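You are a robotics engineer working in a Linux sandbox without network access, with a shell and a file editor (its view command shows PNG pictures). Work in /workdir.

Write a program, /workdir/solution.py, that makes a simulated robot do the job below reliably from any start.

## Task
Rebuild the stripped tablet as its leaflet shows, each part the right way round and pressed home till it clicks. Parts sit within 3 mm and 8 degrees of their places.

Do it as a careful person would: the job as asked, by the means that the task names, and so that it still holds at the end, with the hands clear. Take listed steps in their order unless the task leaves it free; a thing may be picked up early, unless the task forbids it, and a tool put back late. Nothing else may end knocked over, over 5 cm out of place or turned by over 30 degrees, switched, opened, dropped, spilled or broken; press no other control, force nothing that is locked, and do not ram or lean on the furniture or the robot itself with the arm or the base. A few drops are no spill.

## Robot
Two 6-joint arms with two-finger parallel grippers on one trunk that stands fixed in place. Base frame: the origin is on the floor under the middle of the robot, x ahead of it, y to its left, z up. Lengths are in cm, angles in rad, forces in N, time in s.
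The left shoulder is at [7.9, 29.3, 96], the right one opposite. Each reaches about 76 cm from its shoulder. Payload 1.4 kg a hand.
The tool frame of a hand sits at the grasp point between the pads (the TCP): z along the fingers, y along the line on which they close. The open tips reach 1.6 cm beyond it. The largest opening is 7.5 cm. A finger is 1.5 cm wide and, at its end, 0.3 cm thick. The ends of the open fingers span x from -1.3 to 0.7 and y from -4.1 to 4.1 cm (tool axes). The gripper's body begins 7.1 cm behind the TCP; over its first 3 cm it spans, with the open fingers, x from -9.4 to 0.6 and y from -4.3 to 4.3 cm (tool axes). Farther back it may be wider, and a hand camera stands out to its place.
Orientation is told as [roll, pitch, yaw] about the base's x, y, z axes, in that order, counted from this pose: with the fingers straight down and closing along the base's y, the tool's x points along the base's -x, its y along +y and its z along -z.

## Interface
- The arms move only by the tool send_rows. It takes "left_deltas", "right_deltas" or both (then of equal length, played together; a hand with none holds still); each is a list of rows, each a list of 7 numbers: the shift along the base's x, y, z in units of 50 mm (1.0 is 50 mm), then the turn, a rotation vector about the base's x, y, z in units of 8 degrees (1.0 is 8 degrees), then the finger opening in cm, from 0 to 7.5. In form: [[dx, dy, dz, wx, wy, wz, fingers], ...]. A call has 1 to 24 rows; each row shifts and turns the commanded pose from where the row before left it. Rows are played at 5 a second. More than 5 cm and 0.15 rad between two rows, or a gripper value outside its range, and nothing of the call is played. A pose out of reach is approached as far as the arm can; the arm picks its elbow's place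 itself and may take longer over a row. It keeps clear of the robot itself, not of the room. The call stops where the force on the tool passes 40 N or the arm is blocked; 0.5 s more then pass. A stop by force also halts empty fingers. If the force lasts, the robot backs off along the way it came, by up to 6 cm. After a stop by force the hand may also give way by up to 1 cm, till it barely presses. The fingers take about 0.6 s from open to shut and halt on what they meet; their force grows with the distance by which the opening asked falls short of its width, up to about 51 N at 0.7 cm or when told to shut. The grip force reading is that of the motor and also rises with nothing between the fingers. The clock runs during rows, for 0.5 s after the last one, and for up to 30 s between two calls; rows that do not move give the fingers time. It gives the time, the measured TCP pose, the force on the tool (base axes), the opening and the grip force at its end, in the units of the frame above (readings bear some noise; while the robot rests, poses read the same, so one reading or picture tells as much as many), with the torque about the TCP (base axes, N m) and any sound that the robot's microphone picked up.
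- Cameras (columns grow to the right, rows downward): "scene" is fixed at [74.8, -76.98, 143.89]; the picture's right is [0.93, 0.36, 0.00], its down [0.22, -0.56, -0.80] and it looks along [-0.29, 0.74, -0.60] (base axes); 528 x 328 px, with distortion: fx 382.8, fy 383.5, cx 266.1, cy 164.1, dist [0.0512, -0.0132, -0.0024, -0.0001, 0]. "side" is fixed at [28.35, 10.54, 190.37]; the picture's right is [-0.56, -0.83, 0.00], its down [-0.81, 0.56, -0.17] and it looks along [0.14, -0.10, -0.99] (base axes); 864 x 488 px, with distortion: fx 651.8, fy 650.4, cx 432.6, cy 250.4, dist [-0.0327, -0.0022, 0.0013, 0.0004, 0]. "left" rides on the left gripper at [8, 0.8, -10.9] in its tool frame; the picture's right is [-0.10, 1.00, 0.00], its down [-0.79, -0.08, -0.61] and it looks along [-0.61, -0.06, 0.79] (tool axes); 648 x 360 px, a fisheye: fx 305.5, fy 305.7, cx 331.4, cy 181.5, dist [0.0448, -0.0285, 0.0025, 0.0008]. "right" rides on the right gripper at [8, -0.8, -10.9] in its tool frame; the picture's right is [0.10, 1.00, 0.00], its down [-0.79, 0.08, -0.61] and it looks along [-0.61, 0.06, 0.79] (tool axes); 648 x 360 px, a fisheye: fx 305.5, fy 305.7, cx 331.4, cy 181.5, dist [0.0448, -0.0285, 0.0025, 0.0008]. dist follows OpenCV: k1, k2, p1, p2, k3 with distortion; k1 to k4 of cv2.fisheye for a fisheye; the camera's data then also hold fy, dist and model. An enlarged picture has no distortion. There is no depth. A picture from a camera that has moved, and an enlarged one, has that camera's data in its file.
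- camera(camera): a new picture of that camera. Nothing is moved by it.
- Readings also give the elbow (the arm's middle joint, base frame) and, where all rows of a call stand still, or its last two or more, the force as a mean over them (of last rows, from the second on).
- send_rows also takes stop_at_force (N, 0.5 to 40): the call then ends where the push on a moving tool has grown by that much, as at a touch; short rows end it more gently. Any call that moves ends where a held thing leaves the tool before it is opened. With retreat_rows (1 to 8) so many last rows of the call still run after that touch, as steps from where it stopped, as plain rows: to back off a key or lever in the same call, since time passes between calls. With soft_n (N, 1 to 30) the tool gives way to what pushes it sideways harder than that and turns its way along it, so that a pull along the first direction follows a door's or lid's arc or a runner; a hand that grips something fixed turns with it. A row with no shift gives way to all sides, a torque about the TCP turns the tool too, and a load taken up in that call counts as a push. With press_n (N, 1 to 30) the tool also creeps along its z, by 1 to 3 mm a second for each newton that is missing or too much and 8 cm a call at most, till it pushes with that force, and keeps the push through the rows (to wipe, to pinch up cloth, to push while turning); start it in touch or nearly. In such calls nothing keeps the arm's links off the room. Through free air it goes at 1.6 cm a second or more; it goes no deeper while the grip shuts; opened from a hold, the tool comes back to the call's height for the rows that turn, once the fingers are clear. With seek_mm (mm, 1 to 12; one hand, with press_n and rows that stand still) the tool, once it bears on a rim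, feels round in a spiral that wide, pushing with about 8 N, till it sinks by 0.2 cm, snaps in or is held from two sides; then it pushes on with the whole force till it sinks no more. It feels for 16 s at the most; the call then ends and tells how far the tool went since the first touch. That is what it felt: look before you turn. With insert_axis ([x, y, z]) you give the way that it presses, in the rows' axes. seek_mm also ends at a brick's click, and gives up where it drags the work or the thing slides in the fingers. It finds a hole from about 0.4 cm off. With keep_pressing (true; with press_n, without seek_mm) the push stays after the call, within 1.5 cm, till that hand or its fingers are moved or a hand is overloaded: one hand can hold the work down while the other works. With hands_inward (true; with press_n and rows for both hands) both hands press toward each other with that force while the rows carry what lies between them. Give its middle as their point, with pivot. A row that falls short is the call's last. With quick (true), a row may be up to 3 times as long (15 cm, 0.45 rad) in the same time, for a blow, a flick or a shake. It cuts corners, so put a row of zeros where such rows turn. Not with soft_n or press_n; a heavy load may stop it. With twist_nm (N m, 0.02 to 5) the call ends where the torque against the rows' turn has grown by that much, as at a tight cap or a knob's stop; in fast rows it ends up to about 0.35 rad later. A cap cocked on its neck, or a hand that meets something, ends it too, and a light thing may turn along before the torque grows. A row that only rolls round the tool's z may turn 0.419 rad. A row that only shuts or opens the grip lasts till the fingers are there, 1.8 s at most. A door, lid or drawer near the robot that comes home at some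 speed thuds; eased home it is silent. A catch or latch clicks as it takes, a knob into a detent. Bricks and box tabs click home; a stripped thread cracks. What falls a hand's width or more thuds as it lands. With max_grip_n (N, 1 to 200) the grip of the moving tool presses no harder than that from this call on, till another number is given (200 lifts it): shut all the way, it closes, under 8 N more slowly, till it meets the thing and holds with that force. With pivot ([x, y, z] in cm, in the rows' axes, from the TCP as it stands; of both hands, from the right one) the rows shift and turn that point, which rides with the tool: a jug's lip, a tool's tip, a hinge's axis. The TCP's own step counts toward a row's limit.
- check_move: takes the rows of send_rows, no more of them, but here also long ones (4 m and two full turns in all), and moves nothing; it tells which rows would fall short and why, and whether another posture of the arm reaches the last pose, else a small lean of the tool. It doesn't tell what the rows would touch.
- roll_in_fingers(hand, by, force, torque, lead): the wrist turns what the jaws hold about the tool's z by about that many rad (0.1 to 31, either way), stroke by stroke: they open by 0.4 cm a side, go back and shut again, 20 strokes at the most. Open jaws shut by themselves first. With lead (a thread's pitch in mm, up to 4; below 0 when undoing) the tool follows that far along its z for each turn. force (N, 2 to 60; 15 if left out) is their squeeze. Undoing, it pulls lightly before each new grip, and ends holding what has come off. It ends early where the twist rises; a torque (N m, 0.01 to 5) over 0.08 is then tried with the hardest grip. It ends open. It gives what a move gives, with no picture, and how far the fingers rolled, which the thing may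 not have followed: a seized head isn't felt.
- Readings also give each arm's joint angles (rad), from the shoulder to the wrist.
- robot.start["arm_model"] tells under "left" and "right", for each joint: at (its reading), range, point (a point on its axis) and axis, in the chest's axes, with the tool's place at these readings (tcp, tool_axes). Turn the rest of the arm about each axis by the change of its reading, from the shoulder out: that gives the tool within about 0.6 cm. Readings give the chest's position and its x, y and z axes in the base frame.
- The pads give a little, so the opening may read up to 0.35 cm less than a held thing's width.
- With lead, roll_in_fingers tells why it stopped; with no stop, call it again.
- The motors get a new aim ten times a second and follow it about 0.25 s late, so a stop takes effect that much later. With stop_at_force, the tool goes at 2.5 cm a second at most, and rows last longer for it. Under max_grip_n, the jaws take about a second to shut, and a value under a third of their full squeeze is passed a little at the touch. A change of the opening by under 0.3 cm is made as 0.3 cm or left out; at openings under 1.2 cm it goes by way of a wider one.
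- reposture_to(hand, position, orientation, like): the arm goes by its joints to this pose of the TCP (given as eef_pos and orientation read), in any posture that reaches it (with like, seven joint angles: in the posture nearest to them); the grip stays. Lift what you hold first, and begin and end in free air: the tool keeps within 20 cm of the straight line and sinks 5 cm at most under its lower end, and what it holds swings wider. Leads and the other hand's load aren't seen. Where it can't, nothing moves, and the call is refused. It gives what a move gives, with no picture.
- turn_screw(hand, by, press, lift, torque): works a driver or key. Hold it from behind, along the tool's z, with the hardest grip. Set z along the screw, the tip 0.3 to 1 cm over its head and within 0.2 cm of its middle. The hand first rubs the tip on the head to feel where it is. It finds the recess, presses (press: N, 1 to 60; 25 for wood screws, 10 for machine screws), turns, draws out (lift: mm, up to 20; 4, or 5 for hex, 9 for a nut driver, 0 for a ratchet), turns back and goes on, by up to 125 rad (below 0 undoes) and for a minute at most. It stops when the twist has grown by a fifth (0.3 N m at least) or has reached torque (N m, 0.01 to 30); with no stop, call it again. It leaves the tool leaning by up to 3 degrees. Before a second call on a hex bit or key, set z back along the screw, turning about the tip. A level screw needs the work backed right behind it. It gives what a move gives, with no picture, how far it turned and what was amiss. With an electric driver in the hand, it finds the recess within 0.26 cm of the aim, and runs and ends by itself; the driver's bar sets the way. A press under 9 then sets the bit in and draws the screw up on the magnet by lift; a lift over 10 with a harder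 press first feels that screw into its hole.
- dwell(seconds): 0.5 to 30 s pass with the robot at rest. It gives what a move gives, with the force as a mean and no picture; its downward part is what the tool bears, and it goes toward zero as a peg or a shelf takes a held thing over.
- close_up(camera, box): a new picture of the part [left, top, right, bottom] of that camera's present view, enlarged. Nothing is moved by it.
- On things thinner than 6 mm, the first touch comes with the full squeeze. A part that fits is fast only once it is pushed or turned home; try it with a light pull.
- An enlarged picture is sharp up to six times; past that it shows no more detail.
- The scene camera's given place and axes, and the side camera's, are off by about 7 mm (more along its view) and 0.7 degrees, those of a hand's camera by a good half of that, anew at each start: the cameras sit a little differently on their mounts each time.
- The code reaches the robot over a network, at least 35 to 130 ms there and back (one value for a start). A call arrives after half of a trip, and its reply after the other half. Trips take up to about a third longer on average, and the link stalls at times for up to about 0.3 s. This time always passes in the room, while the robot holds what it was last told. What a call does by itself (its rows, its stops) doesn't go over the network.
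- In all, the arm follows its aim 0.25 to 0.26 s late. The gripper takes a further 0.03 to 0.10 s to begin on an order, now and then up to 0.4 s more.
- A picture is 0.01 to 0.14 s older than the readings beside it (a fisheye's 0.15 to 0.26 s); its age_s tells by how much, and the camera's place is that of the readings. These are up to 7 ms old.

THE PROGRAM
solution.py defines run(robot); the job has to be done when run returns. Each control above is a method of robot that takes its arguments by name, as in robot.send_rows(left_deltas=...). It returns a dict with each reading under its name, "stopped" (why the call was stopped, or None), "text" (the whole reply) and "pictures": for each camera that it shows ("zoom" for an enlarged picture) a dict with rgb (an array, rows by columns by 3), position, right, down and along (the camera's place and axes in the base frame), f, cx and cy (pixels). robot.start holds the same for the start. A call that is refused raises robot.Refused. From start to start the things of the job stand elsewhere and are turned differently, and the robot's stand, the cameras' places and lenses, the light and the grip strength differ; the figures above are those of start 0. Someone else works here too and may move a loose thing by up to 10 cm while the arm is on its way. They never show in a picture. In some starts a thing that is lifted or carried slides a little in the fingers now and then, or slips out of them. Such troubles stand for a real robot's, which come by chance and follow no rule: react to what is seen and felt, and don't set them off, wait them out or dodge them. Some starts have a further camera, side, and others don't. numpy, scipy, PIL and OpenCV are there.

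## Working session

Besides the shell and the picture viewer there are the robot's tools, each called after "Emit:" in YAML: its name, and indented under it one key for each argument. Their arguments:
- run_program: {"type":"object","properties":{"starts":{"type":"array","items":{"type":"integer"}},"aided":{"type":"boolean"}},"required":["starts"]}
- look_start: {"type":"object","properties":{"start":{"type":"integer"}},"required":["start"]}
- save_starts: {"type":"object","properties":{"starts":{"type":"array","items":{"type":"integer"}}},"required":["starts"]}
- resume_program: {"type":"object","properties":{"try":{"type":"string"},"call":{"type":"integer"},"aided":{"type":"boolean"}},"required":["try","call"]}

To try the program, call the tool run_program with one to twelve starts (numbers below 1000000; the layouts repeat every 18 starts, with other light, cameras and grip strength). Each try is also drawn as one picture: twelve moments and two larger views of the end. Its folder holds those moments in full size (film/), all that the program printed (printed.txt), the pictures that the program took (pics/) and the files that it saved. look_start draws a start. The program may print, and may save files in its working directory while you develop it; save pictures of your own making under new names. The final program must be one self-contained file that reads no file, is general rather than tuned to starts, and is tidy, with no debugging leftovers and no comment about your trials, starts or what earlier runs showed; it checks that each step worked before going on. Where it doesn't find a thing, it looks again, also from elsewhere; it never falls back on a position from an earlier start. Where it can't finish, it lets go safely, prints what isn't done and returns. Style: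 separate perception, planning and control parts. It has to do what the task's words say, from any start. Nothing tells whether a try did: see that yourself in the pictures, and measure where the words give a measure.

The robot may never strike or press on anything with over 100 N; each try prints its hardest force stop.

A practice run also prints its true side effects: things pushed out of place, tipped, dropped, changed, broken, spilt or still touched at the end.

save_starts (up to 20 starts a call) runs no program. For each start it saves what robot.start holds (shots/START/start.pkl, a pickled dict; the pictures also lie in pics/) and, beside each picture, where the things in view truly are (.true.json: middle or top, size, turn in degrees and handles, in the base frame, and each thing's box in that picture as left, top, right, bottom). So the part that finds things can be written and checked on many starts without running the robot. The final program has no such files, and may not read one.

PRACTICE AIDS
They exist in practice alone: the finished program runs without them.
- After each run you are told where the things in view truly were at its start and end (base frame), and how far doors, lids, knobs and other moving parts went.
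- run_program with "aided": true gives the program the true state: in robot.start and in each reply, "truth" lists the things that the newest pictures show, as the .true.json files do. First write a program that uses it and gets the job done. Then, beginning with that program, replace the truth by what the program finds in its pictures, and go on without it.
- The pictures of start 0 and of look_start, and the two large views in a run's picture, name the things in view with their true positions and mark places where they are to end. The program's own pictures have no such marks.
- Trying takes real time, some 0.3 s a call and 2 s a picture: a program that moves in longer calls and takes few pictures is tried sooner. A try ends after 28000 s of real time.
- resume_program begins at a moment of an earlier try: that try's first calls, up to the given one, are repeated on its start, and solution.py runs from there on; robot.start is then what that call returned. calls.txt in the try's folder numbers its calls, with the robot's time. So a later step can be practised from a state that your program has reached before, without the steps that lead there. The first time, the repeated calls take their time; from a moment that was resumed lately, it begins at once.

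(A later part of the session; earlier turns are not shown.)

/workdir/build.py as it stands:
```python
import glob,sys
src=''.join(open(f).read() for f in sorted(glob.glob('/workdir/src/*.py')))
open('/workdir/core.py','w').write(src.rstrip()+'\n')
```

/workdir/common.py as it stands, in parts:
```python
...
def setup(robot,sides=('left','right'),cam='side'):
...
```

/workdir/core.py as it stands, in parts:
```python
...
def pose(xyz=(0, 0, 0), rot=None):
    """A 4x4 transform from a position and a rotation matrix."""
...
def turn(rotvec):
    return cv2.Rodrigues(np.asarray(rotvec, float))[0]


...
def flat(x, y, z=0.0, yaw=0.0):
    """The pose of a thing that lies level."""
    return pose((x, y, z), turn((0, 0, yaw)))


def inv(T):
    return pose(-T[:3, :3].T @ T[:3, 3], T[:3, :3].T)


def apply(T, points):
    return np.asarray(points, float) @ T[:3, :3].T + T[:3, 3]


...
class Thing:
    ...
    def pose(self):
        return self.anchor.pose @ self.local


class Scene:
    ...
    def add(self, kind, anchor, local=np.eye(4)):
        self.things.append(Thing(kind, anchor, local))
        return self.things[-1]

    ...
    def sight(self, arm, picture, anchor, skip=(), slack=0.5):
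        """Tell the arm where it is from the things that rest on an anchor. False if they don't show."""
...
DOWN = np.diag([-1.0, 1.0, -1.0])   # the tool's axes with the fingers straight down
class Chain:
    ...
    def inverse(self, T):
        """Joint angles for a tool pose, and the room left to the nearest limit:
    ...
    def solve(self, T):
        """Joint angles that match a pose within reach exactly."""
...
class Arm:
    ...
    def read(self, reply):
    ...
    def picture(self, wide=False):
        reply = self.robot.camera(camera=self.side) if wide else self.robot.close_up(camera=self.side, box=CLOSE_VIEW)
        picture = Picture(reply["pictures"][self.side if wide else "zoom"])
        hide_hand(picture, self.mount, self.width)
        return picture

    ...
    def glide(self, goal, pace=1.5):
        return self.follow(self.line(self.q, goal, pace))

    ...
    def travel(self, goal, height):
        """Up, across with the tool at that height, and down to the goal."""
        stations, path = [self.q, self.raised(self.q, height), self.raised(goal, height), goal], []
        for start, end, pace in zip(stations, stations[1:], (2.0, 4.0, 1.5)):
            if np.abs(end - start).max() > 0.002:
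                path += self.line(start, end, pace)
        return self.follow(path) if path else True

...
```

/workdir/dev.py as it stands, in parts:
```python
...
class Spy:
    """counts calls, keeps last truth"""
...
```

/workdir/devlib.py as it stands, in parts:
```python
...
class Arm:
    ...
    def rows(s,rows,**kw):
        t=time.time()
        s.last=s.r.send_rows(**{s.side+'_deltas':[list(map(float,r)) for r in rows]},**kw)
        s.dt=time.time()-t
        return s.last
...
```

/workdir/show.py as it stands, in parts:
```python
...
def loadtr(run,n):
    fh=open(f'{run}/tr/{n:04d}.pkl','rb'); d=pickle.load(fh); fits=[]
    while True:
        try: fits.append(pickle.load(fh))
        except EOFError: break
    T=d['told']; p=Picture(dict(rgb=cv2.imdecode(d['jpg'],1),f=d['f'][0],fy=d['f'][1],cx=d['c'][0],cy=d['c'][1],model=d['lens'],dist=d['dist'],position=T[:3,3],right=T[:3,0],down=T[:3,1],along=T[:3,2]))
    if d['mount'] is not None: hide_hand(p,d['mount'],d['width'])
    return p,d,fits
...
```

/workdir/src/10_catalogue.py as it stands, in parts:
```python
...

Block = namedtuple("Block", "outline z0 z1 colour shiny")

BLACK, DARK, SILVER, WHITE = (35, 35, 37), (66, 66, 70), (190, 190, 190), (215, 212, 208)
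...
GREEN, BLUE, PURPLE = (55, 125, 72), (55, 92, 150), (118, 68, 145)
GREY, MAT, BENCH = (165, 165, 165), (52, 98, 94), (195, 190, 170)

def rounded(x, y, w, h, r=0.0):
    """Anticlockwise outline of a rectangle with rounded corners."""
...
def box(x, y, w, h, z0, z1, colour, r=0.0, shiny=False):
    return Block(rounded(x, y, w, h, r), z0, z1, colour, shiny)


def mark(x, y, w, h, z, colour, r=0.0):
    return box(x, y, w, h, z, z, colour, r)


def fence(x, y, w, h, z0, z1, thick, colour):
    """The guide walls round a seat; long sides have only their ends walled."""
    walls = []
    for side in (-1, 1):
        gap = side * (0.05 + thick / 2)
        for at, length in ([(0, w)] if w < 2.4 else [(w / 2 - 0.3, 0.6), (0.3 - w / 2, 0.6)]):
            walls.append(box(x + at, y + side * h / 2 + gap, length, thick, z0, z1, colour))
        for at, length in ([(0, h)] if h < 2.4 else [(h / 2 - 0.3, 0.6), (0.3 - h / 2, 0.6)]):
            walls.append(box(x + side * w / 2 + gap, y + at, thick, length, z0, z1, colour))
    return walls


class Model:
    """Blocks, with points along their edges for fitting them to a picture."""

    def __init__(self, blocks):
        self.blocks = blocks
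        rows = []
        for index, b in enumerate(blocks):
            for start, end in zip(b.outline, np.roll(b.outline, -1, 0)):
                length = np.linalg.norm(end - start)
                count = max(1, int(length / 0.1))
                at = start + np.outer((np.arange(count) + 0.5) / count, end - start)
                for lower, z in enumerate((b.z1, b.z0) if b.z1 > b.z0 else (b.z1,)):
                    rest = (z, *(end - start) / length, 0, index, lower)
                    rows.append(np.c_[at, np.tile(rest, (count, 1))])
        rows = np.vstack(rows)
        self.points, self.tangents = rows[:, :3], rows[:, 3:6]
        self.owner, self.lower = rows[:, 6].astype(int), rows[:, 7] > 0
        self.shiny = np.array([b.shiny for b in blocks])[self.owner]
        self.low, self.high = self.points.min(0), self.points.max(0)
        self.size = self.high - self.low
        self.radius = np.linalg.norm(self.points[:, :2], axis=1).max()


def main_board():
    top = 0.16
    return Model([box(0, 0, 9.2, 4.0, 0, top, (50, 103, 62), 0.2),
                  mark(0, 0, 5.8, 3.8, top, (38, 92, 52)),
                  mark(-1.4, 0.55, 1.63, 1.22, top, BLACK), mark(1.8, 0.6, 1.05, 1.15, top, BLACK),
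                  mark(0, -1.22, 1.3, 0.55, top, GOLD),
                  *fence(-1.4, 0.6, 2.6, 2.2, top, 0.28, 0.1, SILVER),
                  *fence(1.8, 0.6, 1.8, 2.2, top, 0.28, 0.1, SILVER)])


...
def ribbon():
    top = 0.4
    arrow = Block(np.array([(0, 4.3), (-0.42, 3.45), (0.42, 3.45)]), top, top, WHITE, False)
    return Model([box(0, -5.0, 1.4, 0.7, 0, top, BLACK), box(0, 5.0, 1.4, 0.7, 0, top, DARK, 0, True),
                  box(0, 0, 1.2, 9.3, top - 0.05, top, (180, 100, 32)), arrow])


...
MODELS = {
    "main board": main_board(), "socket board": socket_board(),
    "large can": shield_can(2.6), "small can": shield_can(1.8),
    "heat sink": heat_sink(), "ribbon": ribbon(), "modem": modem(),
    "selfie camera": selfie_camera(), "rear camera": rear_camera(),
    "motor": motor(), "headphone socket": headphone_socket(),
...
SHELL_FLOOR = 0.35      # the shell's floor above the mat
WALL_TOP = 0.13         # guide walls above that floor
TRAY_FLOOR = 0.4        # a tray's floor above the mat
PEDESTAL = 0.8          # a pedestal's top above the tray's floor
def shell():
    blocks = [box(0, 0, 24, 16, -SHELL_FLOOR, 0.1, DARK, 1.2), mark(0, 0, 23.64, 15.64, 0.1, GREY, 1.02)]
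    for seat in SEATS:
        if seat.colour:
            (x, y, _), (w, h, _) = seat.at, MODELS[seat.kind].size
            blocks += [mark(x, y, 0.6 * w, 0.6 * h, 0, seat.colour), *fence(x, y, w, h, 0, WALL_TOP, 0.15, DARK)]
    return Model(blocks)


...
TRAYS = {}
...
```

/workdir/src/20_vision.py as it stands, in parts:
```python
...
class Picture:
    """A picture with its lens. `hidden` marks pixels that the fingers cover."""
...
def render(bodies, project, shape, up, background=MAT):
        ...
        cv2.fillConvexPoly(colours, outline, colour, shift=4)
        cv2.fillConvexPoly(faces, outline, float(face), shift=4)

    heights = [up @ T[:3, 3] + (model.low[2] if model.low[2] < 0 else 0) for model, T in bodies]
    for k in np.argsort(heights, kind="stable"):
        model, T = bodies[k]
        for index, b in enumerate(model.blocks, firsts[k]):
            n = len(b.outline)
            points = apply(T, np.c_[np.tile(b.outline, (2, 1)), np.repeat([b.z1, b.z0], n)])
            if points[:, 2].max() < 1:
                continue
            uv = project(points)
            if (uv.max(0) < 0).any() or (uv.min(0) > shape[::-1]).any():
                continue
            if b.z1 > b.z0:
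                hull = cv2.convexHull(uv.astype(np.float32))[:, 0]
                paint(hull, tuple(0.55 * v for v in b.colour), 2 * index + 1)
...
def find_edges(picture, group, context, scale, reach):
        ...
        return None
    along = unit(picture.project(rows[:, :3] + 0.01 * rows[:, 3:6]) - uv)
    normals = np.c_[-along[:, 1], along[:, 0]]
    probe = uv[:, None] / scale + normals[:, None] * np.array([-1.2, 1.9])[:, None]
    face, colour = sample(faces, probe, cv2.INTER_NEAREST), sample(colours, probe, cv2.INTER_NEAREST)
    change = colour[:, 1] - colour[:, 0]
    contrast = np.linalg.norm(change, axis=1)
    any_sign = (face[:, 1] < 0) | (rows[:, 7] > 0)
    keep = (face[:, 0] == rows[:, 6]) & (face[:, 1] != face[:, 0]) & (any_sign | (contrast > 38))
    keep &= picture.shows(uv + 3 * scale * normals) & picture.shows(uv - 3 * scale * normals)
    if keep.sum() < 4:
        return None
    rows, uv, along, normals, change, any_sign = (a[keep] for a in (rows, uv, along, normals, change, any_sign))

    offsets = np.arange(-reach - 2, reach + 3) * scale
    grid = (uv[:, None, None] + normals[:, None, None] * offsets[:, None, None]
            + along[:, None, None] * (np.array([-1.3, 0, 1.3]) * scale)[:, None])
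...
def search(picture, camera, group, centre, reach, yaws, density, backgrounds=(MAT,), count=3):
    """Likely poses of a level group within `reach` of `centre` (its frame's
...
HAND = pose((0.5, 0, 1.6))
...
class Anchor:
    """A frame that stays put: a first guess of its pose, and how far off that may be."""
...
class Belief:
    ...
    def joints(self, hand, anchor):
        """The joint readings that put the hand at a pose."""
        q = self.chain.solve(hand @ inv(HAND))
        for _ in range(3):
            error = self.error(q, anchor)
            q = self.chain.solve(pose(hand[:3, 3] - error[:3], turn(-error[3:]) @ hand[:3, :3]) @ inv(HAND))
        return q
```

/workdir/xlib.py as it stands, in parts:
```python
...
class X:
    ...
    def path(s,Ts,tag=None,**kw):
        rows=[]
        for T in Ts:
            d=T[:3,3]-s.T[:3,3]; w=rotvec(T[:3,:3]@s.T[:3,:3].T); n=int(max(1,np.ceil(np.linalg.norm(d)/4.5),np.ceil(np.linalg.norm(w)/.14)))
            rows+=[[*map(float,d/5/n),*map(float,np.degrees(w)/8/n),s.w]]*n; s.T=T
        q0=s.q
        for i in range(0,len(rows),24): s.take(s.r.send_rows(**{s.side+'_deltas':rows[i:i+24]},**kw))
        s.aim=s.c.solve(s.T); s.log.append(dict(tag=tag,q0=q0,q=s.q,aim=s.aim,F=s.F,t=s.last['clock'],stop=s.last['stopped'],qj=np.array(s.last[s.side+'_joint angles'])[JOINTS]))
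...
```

View /workdir/v/a.png

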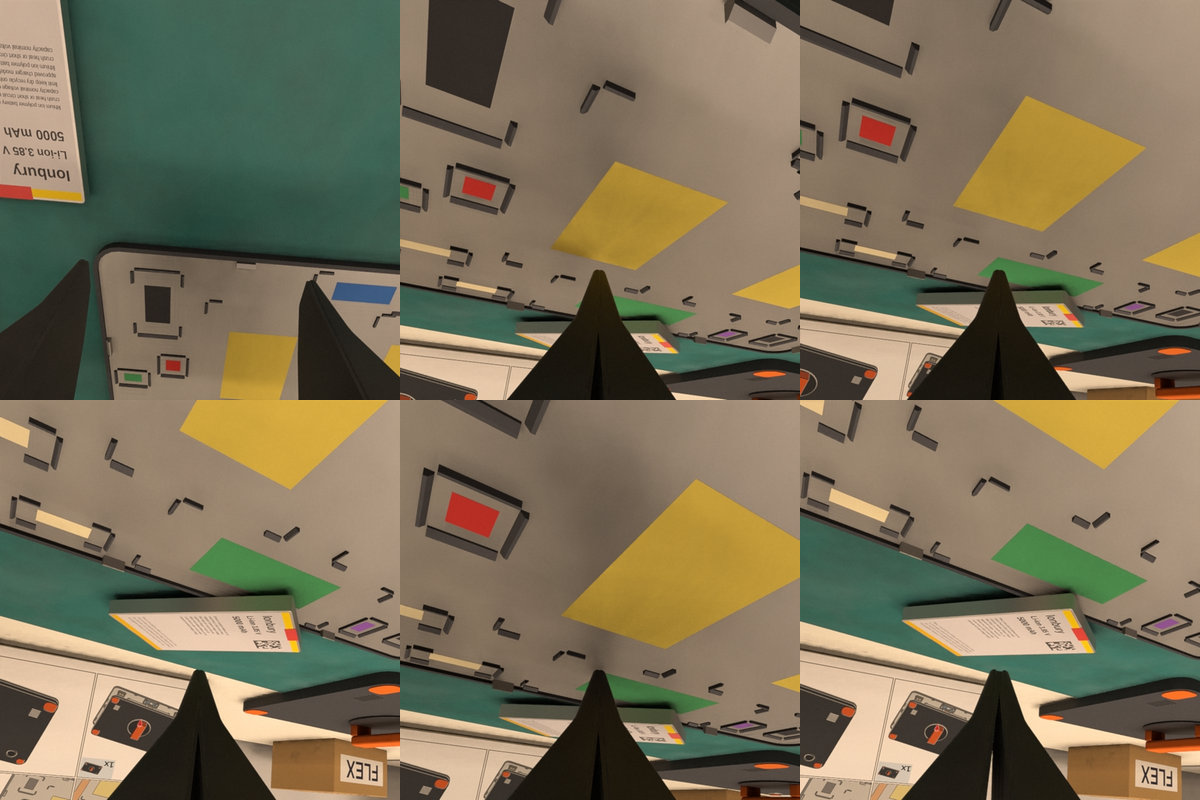

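```bash
cd /workdir; python - <<'E'
s=open('src/10_catalogue.py').read()
s=s.replace('Block = namedtuple("Block", "outline z0 z1 colour shiny")','Block = namedtuple("Block", "outline foot z0 z1 colour shiny")')
s=s.replace('''    return Block(rounded(x, y, w, h, r), z0, z1, colour, shiny)''','''    outline = rounded(x, y, w, h, r)
    return Block(outline, outline, z0, z1, colour, shiny)''')
a=s.index('def fence('); b=s.index('class Model')
s=s[:a]+'''def fence(x, y, w, h, z0, z1, colour):
    """The bevelled guide walls round a seat; long sides have only their ends walled."""
    walls = []
    for side, (length, across, order) in itertools.product((-1, 1), ((w, h, 1), (h, w, -1))):
        for at, run in [(0, length)] if length < 2.4 else [(length / 2 - 0.3, 0.6), (0.3 - length / 2, 0.6)]:
            top, foot = (rounded(*np.add((x, y), (at, side * (across / 2 + 0.19 - thick / 2))[::order]),
                                 *(run, thick)[::order]) for thick in (0.055, 0.15))
            walls.append(Block(top, foot, z0, z1, colour, False))
    return walls


'''+s[b:]
s=s.replace('''            for start, end in zip(b.outline, np.roll(b.outline, -1, 0)):
                length = np.linalg.norm(end - start)
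                count = max(1, int(length / 0.1))
                at = start + np.outer((np.arange(count) + 0.5) / count, end - start)
                for lower, z in enumerate((b.z1, b.z0) if b.z1 > b.z0 else (b.z1,)):
                    rest''','''            for lower, (outline, z) in enumerate([(b.outline, b.z1), (b.foot, b.z0)][:1 + (b.z1 > b.z0)]):
                for start, end in zip(outline, np.roll(outline, -1, 0)):
                    length = np.linalg.norm(end - start)
                    count = max(1, int(length / 0.1))
                    at = start + np.outer((np.arange(count) + 0.5) / count, end - start)
                    rest''')
s=s.replace("top, 0.28, 0.1, SILVER","top, top + WALL_TOP, SILVER").replace("0, WALL_TOP, 0.15, DARK","0, WALL_TOP, WALL")
s=s.replace('''    arrow = Block(np.array([(0, 4.3), (-0.42, 3.45), (0.42, 3.45)]), top, top, WHITE, False)''','''    corners = np.array([(0, 4.3), (-0.42, 3.45), (0.42, 3.45)])
    arrow = Block(corners, corners, top, top, WHITE, False)''')
s=s.replace("WALL_TOP = 0.13         # guide walls above that floor\n","").replace("GREY, MAT, BENCH = (165, 165, 165), (52, 98, 94), (195, 190, 170)","GREY, WALL, MAT, BENCH = (165, 165, 165), (46, 46, 48), (52, 98, 94), (195, 190, 170)\n\nWALL_TOP = 0.135        # height of the guide walls round a seat")
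s=s.replace("box(0, 0, 24, 16, -SHELL_FLOOR, 0.1, DARK, 1.2), mark(0, 0, 23.64, 15.64, 0.1, GREY, 1.02)","box(0, 0, 24, 16, -SHELL_FLOOR, 0.14, WALL, 1.2), mark(0, 0, 23.6, 15.6, 0.07, GREY, 1.0)")
open('src/10_catalogue.py','w').write(s)
s=open('src/20_vision.py').read()
s=s.replace("np.c_[np.tile(b.outline, (2, 1)), np.repeat","np.c_[np.r_[b.outline, b.foot], np.repeat")
s=s.replace("keep = (face[:, 0] == rows[:, 6]) & (face[:, 1] != face[:, 0])","own = (face[:, 0] == rows[:, 6]) | (face[:, 0] == rows[:, 6] + 1) & (rows[:, 6] % 2 == 0)\n    keep = own & (face[:, 1] != face[:, 0])")
open('src/20_vision.py','w').write(s)
E
python build.py
cat > solution.py <<'E'
import sys; sys.path.insert(0,'/workdir')
from common import *
def up(T,h): return flat(0,0,h)@T
def run(robot):
    robot=Spy(robot); S,arms,A=setup(robot); rng=np.random.default_rng(0)
    pic=Picture(robot.start['pictures']['side']); g=[(MODELS['cover'],np.eye(4))]
    T=search(pic,pic.told,g,np.array([55,40,74.2]),25,np.radians(np.arange(-180,180,6)),2)[0][1]; A['cover']=Anchor(T); S.add('cover',A['cover'])
    b=[t for t in robot.truth if 'battery' in t['name']][0]; A['battery']=Anchor(flat(*b['centre'][:2],74.2,np.radians(b['yaw']))); S.add('battery',A['battery'])
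    def tour(side,name,spots,n,h):
        a=arms[side]; an=A[name]; first=True
        for xy in spots:
            got=0
            for yaw,pitch in zip(rng.permutation(np.arange(-100,101,20)),rng.permutation([-15,-5,0,5,10,15,20,25,30,33,35])):
                T=pose(apply(an.pose,(*xy,h)),turn((0,0,np.radians(yaw)))@turn((0,-np.radians(pitch),0))@DOWN)
                q,m=a.chain.inverse(T@inv(HAND))
                if m<2 or (T@a.mount)[0,3]<23 or abs(q[4]-1.57)>.7: continue
                a.travel(a.belief.joints(up(T,3),an),84); S.sight(a,a.picture(),an,slack=1.)
                a.glide(a.belief.joints(T,an)); S.sight(a,a.picture(),an); got+=1
                if got==n: break
    park=lambda s,sg: arms[s].travel(arms[s].chain.solve(pose((30,35*sg,90),DOWN)),86)
    tour('right','shell',[(8,4),(8,-3),(0,5),(0,-5)],3,2); tour('right','large tray',[(x,y) for k,x,y in TRAYS['large tray'] if k!='battery'],3,3); park('right',-1)
    tour('left','shell',[(-8,4),(-8,-3),(-2,5)],3,2); tour('left','small tray',[(x,y) for k,x,y in TRAYS['small tray']][::2],4,3)
    tour('left','battery',[(0,0)],5,2.5); tour('left','cover',[(0,0),(0,0),(-7,4),(7,-4)],3,5.5)
E
```

```text
(no output)
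```

Emit:
run_program:
  starts: [10]
  aided: true

```text
start 10: the program ran to its end; ended at 592 s after 344 calls; force stops 1, the hardest at 40 N; side effects: none; picture: runs/017_start10/film.png
truly, at the start (base frame, cm): tablet main board middle [34.0, -19.3, 75.6], turned -82.0 degrees; tablet socket board middle [35.4, -29.0, 75.7], turned -82.0 degrees; large shield can middle [27.1, -16.8, 75.5], turned -82.0 degrees; small shield can middle [27.8, -22.0, 75.5], turned -82.0 degrees; copper heat sink middle [28.8, -28.6, 75.5], turned -82.0 degrees; tablet ribbon middle [46.3, -32.1, 75.6], turned -82.0 degrees; rear camera middle [23.2, 46.9, 75.8], turned -89.0 degrees; selfie camera middle [23.3, 42.7, 75.7], turned -89.0 degrees; modem middle [29.8, -35.4, 75.6], turned -82.0 degrees; headphone socket middle [23.3, 38.3, 75.7], turned -89.0 degrees; vibration motor middle [36.3, -34.8, 75.6], turned -82.0 degrees; antenna middle [23.4, 33.1, 75.7], turned -89.0 degrees; antenna middle [29.1, 34.8, 75.7], turned -89.0 degrees; tablet speaker middle [29.0, 45.2, 75.8], turned -89.0 degrees; tablet speaker middle [29.1, 40.2, 75.8], turned -89.0 degrees; tablet battery middle [54.2, 4.8, 74.5], turned -64.0 degrees
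truly, at the end (base frame, cm): tablet main board middle [34.0, -19.3, 75.6], turned -82.0 degrees; tablet socket board middle [35.4, -29.0, 75.7], turned -82.0 degrees; large shield can middle [27.1, -16.8, 75.5], turned -82.0 degrees; small shield can middle [27.8, -22.0, 75.5], turned -82.0 degrees; copper heat sink middle [28.8, -28.6, 75.5], turned -82.0 degrees; tablet ribbon middle [46.3, -32.1, 75.6], turned -82.0 degrees; rear camera middle [22.6, 47.3, 75.8], turned -79.0 degrees; selfie camera middle [23.3, 44.2, 75.0], turned -93.0 degrees; modem middle [29.8, -35.4, 75.6], turned -82.0 degrees; headphone socket middle [24.5, 37.1, 75.0], turned -79.0 degrees; vibration motor middle [36.3, -34.8, 75.6], turned -82.0 degrees; antenna middle [25.1, 33.8, 75.7], turned -79.0 degrees; antenna middle [28.7, 36.6, 75.2], turned -144.0 degrees; tablet speaker middle [28.7, 46.7, 75.8], turned -76.0 degrees; tablet speaker middle [31.4, 42.1, 75.7], turned -20.0 degrees; tablet battery middle [54.2, 4.8, 74.5], turned -64.0 degrees
1116
   #45 sight 0.66 1225
   #46 sight 0.71 995
   #47 sight 0.79 441
   #48 sight 0.77 413
   #49 sight 0.81 686
   #50 sight 0.76 670
   #51 sight 0.56 1052
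   #52 sight 0.52 864
   #53 sight 0.82 1627
   #54 sight 0.71 1247
   #55 sight 0.79 1745
   #56 sight 0.72 1314
   #57 sight 0.68 1157
   #58 sight 0.76 848
   #59 sight 0.66 885
   #60 sight 0.59 598
   #61 sight 0.68 939
   #62 sight 0.61 698
   #63 sight 0.78 744
   #64 sight 0.66 556
   #65 sight 0.67 1524
   #66 sight 0.57 1234
   #67 sight 0.64 1622
   #68 sight 0.60 1235
   #69 sight 0.91 871
   #70 sight 0.91 721
   #71 sight 0.73 580
   #72 sight 0.72 556
   #73 sight 0.70 587
   #74 sight 0.69 511
   #75 sight 0.94 1685
   #76 sight 0.83 1381
   #77 sight 0.92 1368
   #78 sight 0.86 1122
   #79 sight 0.84 1083
   #80 sight 0.82 1035
   #81 sight 0.95 1656
   #82 sight 0.94 1209
   #83 sight 0.97 1960
   #84 sight 0.97 1541
   #85 sight 0.93 1548
   #86 sight 0.86 1320
   #87 sight 0.84 1226
   #88 sight 0.81 1112
   #89 sight 0.95 1560
   #90 sight 0.95 1429
   #91 sight 0.92 2364
   #92 sight 0.89 2021
   #93 sight 0.98 1231
   #94 sight 0.98 1116
   #95 sight 0.90 1498
   #96 sight 0.83 1275
   #97 sight 0.84 1309
   #98 sight 0.84 1342
   #99 sight 0.83 1124
   #100 sight 0.83 1132
   #101 sight 0.84 1299
   #102 sight 0.64 728
   #103 sight 0.64 984
   #104 sight 0.42 608
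   #105 sight 0.45 795
   #106 sight 0.45 787
   #107 sight 0.38 599
   #108 sight 0.37 548
   #109 sight 0.32 497
   #110 sight 0.32 489
   #111 sight 0.31 487
   #112 sight 0.29 392
   #113 sight 0.27 360
   #114 sight 0.28 376
STOP stopped in row 23 (left hand): the force on the tool passed its limit at 40 N (the readings are from after the stop); the commanded pose is now the measured one
   #115 sight 0.91 207
   #116 sight 0.89 543
   #117 sight 0.90 564
   #118 sight 0.89 526
   #119 sight 0.87 565
   #120 sight 0.89 561
   #121 sight 0.98 571
   #122 sight 0.99 570
   #123 sight 0.60 549
   #124 sight 0.61 457
   #125 sight 0.70 581
   #126 sight 0.56 348
   #127 sight 0.53 485
   #128 sight 0.56 474
   #129 sight 0.55 484
   #130 sight 0.49 401
   #131 sight 0.60 643
   #132 sight 0.51 361
   #133 sight 0.47 420
   #134 sight 0.50 401
   #135 sight 0.45 396
   #136 sight 0.47 323
   #137 sight 0.65 309
   #138 sight 0.59 278
   #139 sight 0.59 269
   #140 sight 0.64 300
   #141 sight 0.92 514
   #142 sight 0.91 489
   #143 sight 0.55 541
   #144 sight 0.63 619
   #145 sight 0.50 667
   #146 sight 0.53 639
```

```bash
cd /workdir; python - <<'E'
from show import *
np.set_printoptions(precision=2,suppress=True,linewidth=200)
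for n in range(98,116):
    p,d,fits=loadtr('runs/017_start10',n); T=fits[0][1][0][1]; cam=inv(T); H=cam@inv(d['mount'])
    print(n,'%.2f'%fits[0][3],'cam',cam[:3,3],'hand',H[:3,3],'tool z',H[:3,2],'q',d['q'],'told cam',d['told'][:3,3])
E
python show.py 017_start10 fp 101 102 103 104 106 107; ls runs/017_start10/film
```

```text
98 0.84 cam [ 11.21 -12.65  18.86] hand [ 2.47 -6.59  8.02] tool z [-0.32 -0.02 -0.95] q [-0.22 -0.14  2.55  0.72  1.9   0.5 ] told cam [14.56 28.73 93.33]
99 0.83 cam [10.59 -9.12 17.25] hand [ 0.4  -5.93  6.45] tool z [-0.29 -0.09 -0.95] q [-0.4  -0.04  2.52  0.67  1.87  0.69] told cam [17.87 29.32 91.77]
100 0.83 cam [10.61 -9.08 17.22] hand [ 0.41 -5.92  6.43] tool z [-0.29 -0.09 -0.95] q [-0.4  -0.04  2.52  0.67  1.87  0.69] told cam [17.87 29.3  91.76]
101 0.84 cam [ -0.91 -10.05  14.54] hand [-0.79  0.37  3.5 ] tool z [-0.01  0.21 -0.98] q [-0.43  0.15  2.46  0.36  1.49 -0.37] told cam [17.36 40.56 88.79]
102 0.64 cam [ -0.36 -10.46  11.91] hand [-0.52 -0.17  0.74] tool z [-0.01  0.2  -0.98] q [-0.44  0.25  2.5   0.24  1.5  -0.35] told cam [16.97 40.14 86.26]
103 0.64 cam [ 3.06 -8.49 14.73] hand [-2.03  0.44  3.55] tool z [-0.27  0.1  -0.96] q [-0.29  0.21  2.41  0.4   1.82  0.05] told cam [19.19 35.5  89.28]
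104 0.42 cam [ 3.23 -8.33 12.46] hand [-1.5   0.17  0.81] tool z [-0.24  0.07 -0.97] q [-0.31  0.3   2.44  0.3   1.79  0.06] told cam [18.9  35.55 86.82]
105 0.45 cam [ 1.42 10.05 16.11] hand [-1.81 -0.15  5.33] tool z [ 0.17 -0.35 -0.92] q [-0.65  0.43  2.06  1.13  1.56  2.04] told cam [37.68 39.72 90.42]
106 0.45 cam [ 1.31  9.67 16.46] hand [-1.76 -0.42  5.53] tool z [ 0.19 -0.36 -0.91] q [-0.67  0.44  2.05  1.13  1.55  1.97] told cam [37.21 39.68 90.76]
107 0.38 cam [ 2.9  -7.37 15.13] hand [-0.38  0.92  2.83] tool z [-0.11  0.05 -0.99] q [-0.36  0.31  2.29  0.48  1.67  0.15] told cam [21.32 35.07 89.3 ]
108 0.37 cam [ 3.52 -8.29 12.99] hand [-0.35 -0.27  0.69] tool z [-0.12  0.04 -0.99] q [-0.36  0.36  2.34  0.41  1.69  0.14] told cam [20.3  35.02 87.53]
109 0.32 cam [ 9.63  4.37 16.52] hand [-0.8   0.13  6.34] tool z [-0.33  0.01 -0.94] q [-0.37  0.07  2.42  0.71  1.94  2.04] told cam [34.64 31.77 89.31]
110 0.32 cam [ 9.66  4.48 16.59] hand [-0.78  0.28  6.4 ] tool z [-0.33  0.02 -0.94] q [-0.37  0.07  2.43  0.7   1.94  2.05] told cam [34.67 31.88 89.33]
111 0.31 cam [ 9.39  0.79 15.08] hand [-0.93  0.73  3.94] tool z [-0.22  0.14 -0.97] q [-0.5   0.08  2.52  0.43  1.77  1.52] told cam [30.68 31.13 88.87]
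112 0.29 cam [ 6.27  4.87 15.04] hand [-3.21  0.97  3.84] tool z [-0.29  0.11 -0.95] q [-0.5   0.09  2.56  0.41  1.88  2.03] told cam [34.41 35.08 87.5 ]
113 0.27 cam [ 6.44  5.4  14.58] hand [-3.23  1.05  3.71] tool z [-0.32  0.09 -0.94] q [-0.5   0.09  2.56  0.4   1.89  2.04] told cam [34.41 35.27 87.45]
114 0.28 cam [ 6.36  5.13 14.79] hand [-3.23  1.02  3.76] tool z [-0.31  0.1  -0.94] q [-0.5   0.09  2.56  0.4   1.89  2.04] told cam [34.39 35.27 87.44]
115 0.91 cam [-21.26 -25.37  13.95] hand [-19.36 -11.29   8.6 ] tool z [ 0.38  0.61 -0.7 ] q [ 0.35 -0.05  2.76 -0.31  1.73  1.09] told cam [22.98 13.48 87.46]
00_0s.png
01_26s.png
02_53s.png
03_87s.png
04_114s.png
05_149s.png
06_191s.png
07_246s.png
08_309s.png
09_390s.png
10_483s.png
11_592s.png
```

View /workdir/v/a.png

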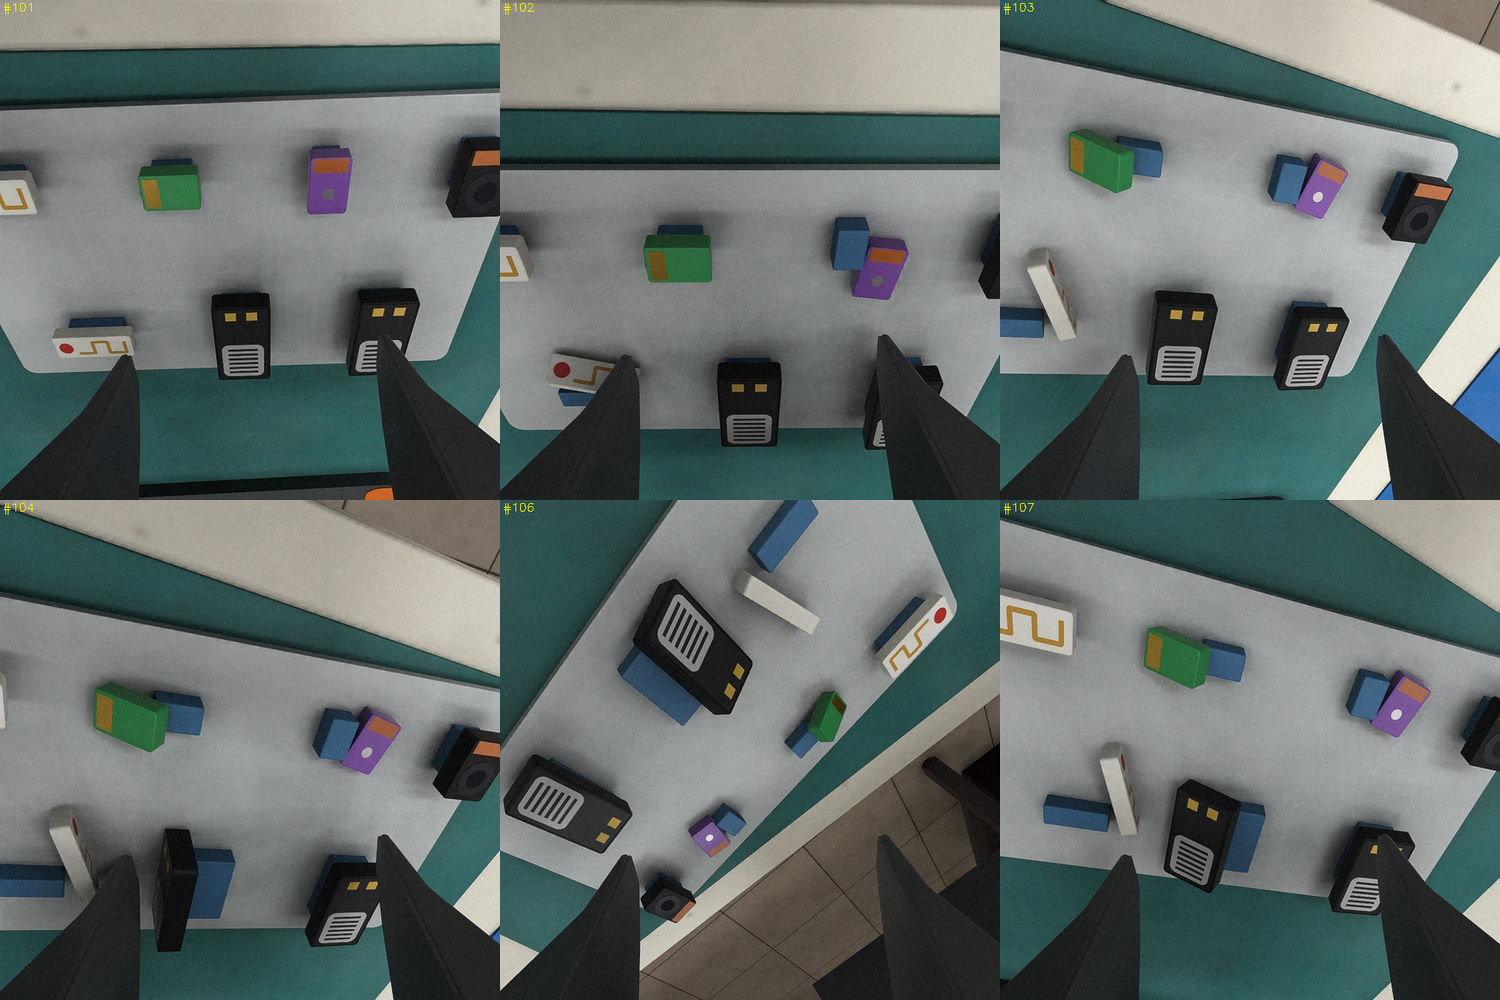

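```bash
cd /workdir; python - <<'E'
from show import *
np.set_printoptions(precision=2,suppress=True,linewidth=200)
for n in list(range(89,99))+list(range(115,120)):
    p,d,fits=loadtr('runs/017_start10',n); T=fits[0][1][0][1]; cam=inv(T); H=cam@inv(d['mount'])
    print(n,'%.2f'%fits[0][3],'hand',H[:3,3],'q',d['q'],'told cam',d['told'][:3,3])
E
sed -n 205,250p runs/017_start10/calls.txt | cut -c1-150 | tr '\n' ';'
```

```text
89 0.95 hand [-2.13  5.07  5.01] q [0.43 0.76 1.44 1.03 1.71 1.81] told cam [41.48  1.31 90.7 ]
90 0.95 hand [-2.1   5.12  2.04] q [0.43 0.8  1.49 0.93 1.72 1.8 ] told cam [41.36  1.17 87.74]
91 0.92 hand [-2.17  5.07  5.04] q [ 0.48  0.72  1.49  0.87  1.3  -1.28] told cam [46.77 20.2  89.49]
92 0.89 hand [-2.23  4.93  2.06] q [ 0.48  0.78  1.53  0.79  1.3  -1.28] told cam [46.71 20.34 86.55]
93 0.98 hand [-6.68 -3.53  5.6 ] q [-1.02  0.43  2.09  0.87  1.38  0.68] told cam [23.01 42.39 94.88]
94 0.98 hand [-7.35 -3.22  2.84] q [-1.02  0.51  2.09  0.78  1.4   0.69] told cam [23.58 42.81 92.04]
95 0.90 hand [ 1.4  -3.6   5.85] q [-0.2  -0.07  2.58  0.68  2.08  1.52] told cam [24.44 25.44 87.77]
96 0.83 hand [ 1.37 -3.51  3.01] q [-0.19  0.04  2.63  0.52  2.09  1.53] told cam [24.51 25.42 84.82]
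97 0.84 hand [ 2.68 -6.67  8.1 ] q [-0.2  -0.14  2.54  0.74  1.91  0.52] told cam [14.51 28.49 93.4 ]
98 0.84 hand [ 2.47 -6.59  8.02] q [-0.22 -0.14  2.55  0.72  1.9   0.5 ] told cam [14.56 28.73 93.33]
115 0.91 hand [-19.36 -11.29   8.6 ] q [ 0.35 -0.05  2.76 -0.31  1.73  1.09] told cam [22.98 13.48 87.46]
116 0.89 hand [ 0.03 -1.14  1.1 ] q [ 0.45  0.93  1.38  0.3   1.38 -0.24] told cam [44.66 13.94 81.75]
117 0.90 hand [-0.41  0.07  4.63] q [ 0.43  1.08  0.9   0.85  1.29 -0.6 ] told cam [49.82 16.46 87.05]
118 0.89 hand [-0.17 -0.22  1.91] q [ 0.44  1.1   0.96  0.76  1.31 -0.6 ] told cam [49.44 15.79 84.43]
119 0.87 hand [-0.47  0.29  4.77] q [ 0.37  1.05  0.97  0.83  1.06 -0.96] told cam [53.51 18.6  85.19]
205 357.1 s close_up;206 358.9 s send_rows;207 358.9 s close_up;208 364.6 s send_rows;209 369.7 s send_rows;210 369.8 s close_up;211 371.6 s send_rows;212 371.7 s close_up;213 377.2 s send_rows;214 382.2 s send_rows;215 382.2 s close_up;216 384.0 s send_rows;217 384.0 s close_up;218 388.5 s send_rows;219 388.6 s close_up;220 390.3 s send_rows;221 390.4 s close_up;222 394.1 s send_rows;223 395.6 s send_rows;224 395.7 s close_up;225 396.8 s send_rows;226 398.0 s send_rows;227 398.1 s close_up;228 399.1 s send_rows;229 400.9 s send_rows;230 401.0 s close_up;231 401.9 s send_rows;232 402.0 s close_up;233 402.9 s send_rows;234 407.1 s send_rows;235 407.1 s close_up;236 412.7 s send_rows;237 414.2 s send_rows;238 414.3 s close_up;239 419.8 s send_rows;240 422.4 s send_rows;241 422.5 s close_up;242 428.0 s send_rows;243 429.3 s send_rows;244 429.4 s close_up;245 435.2 s send_rows;246 436.4 s send_rows;247 436.5 s close_up;248 437.8 s send_rows;249 438.9 s send_rows;250 439.0 s close_up;
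```

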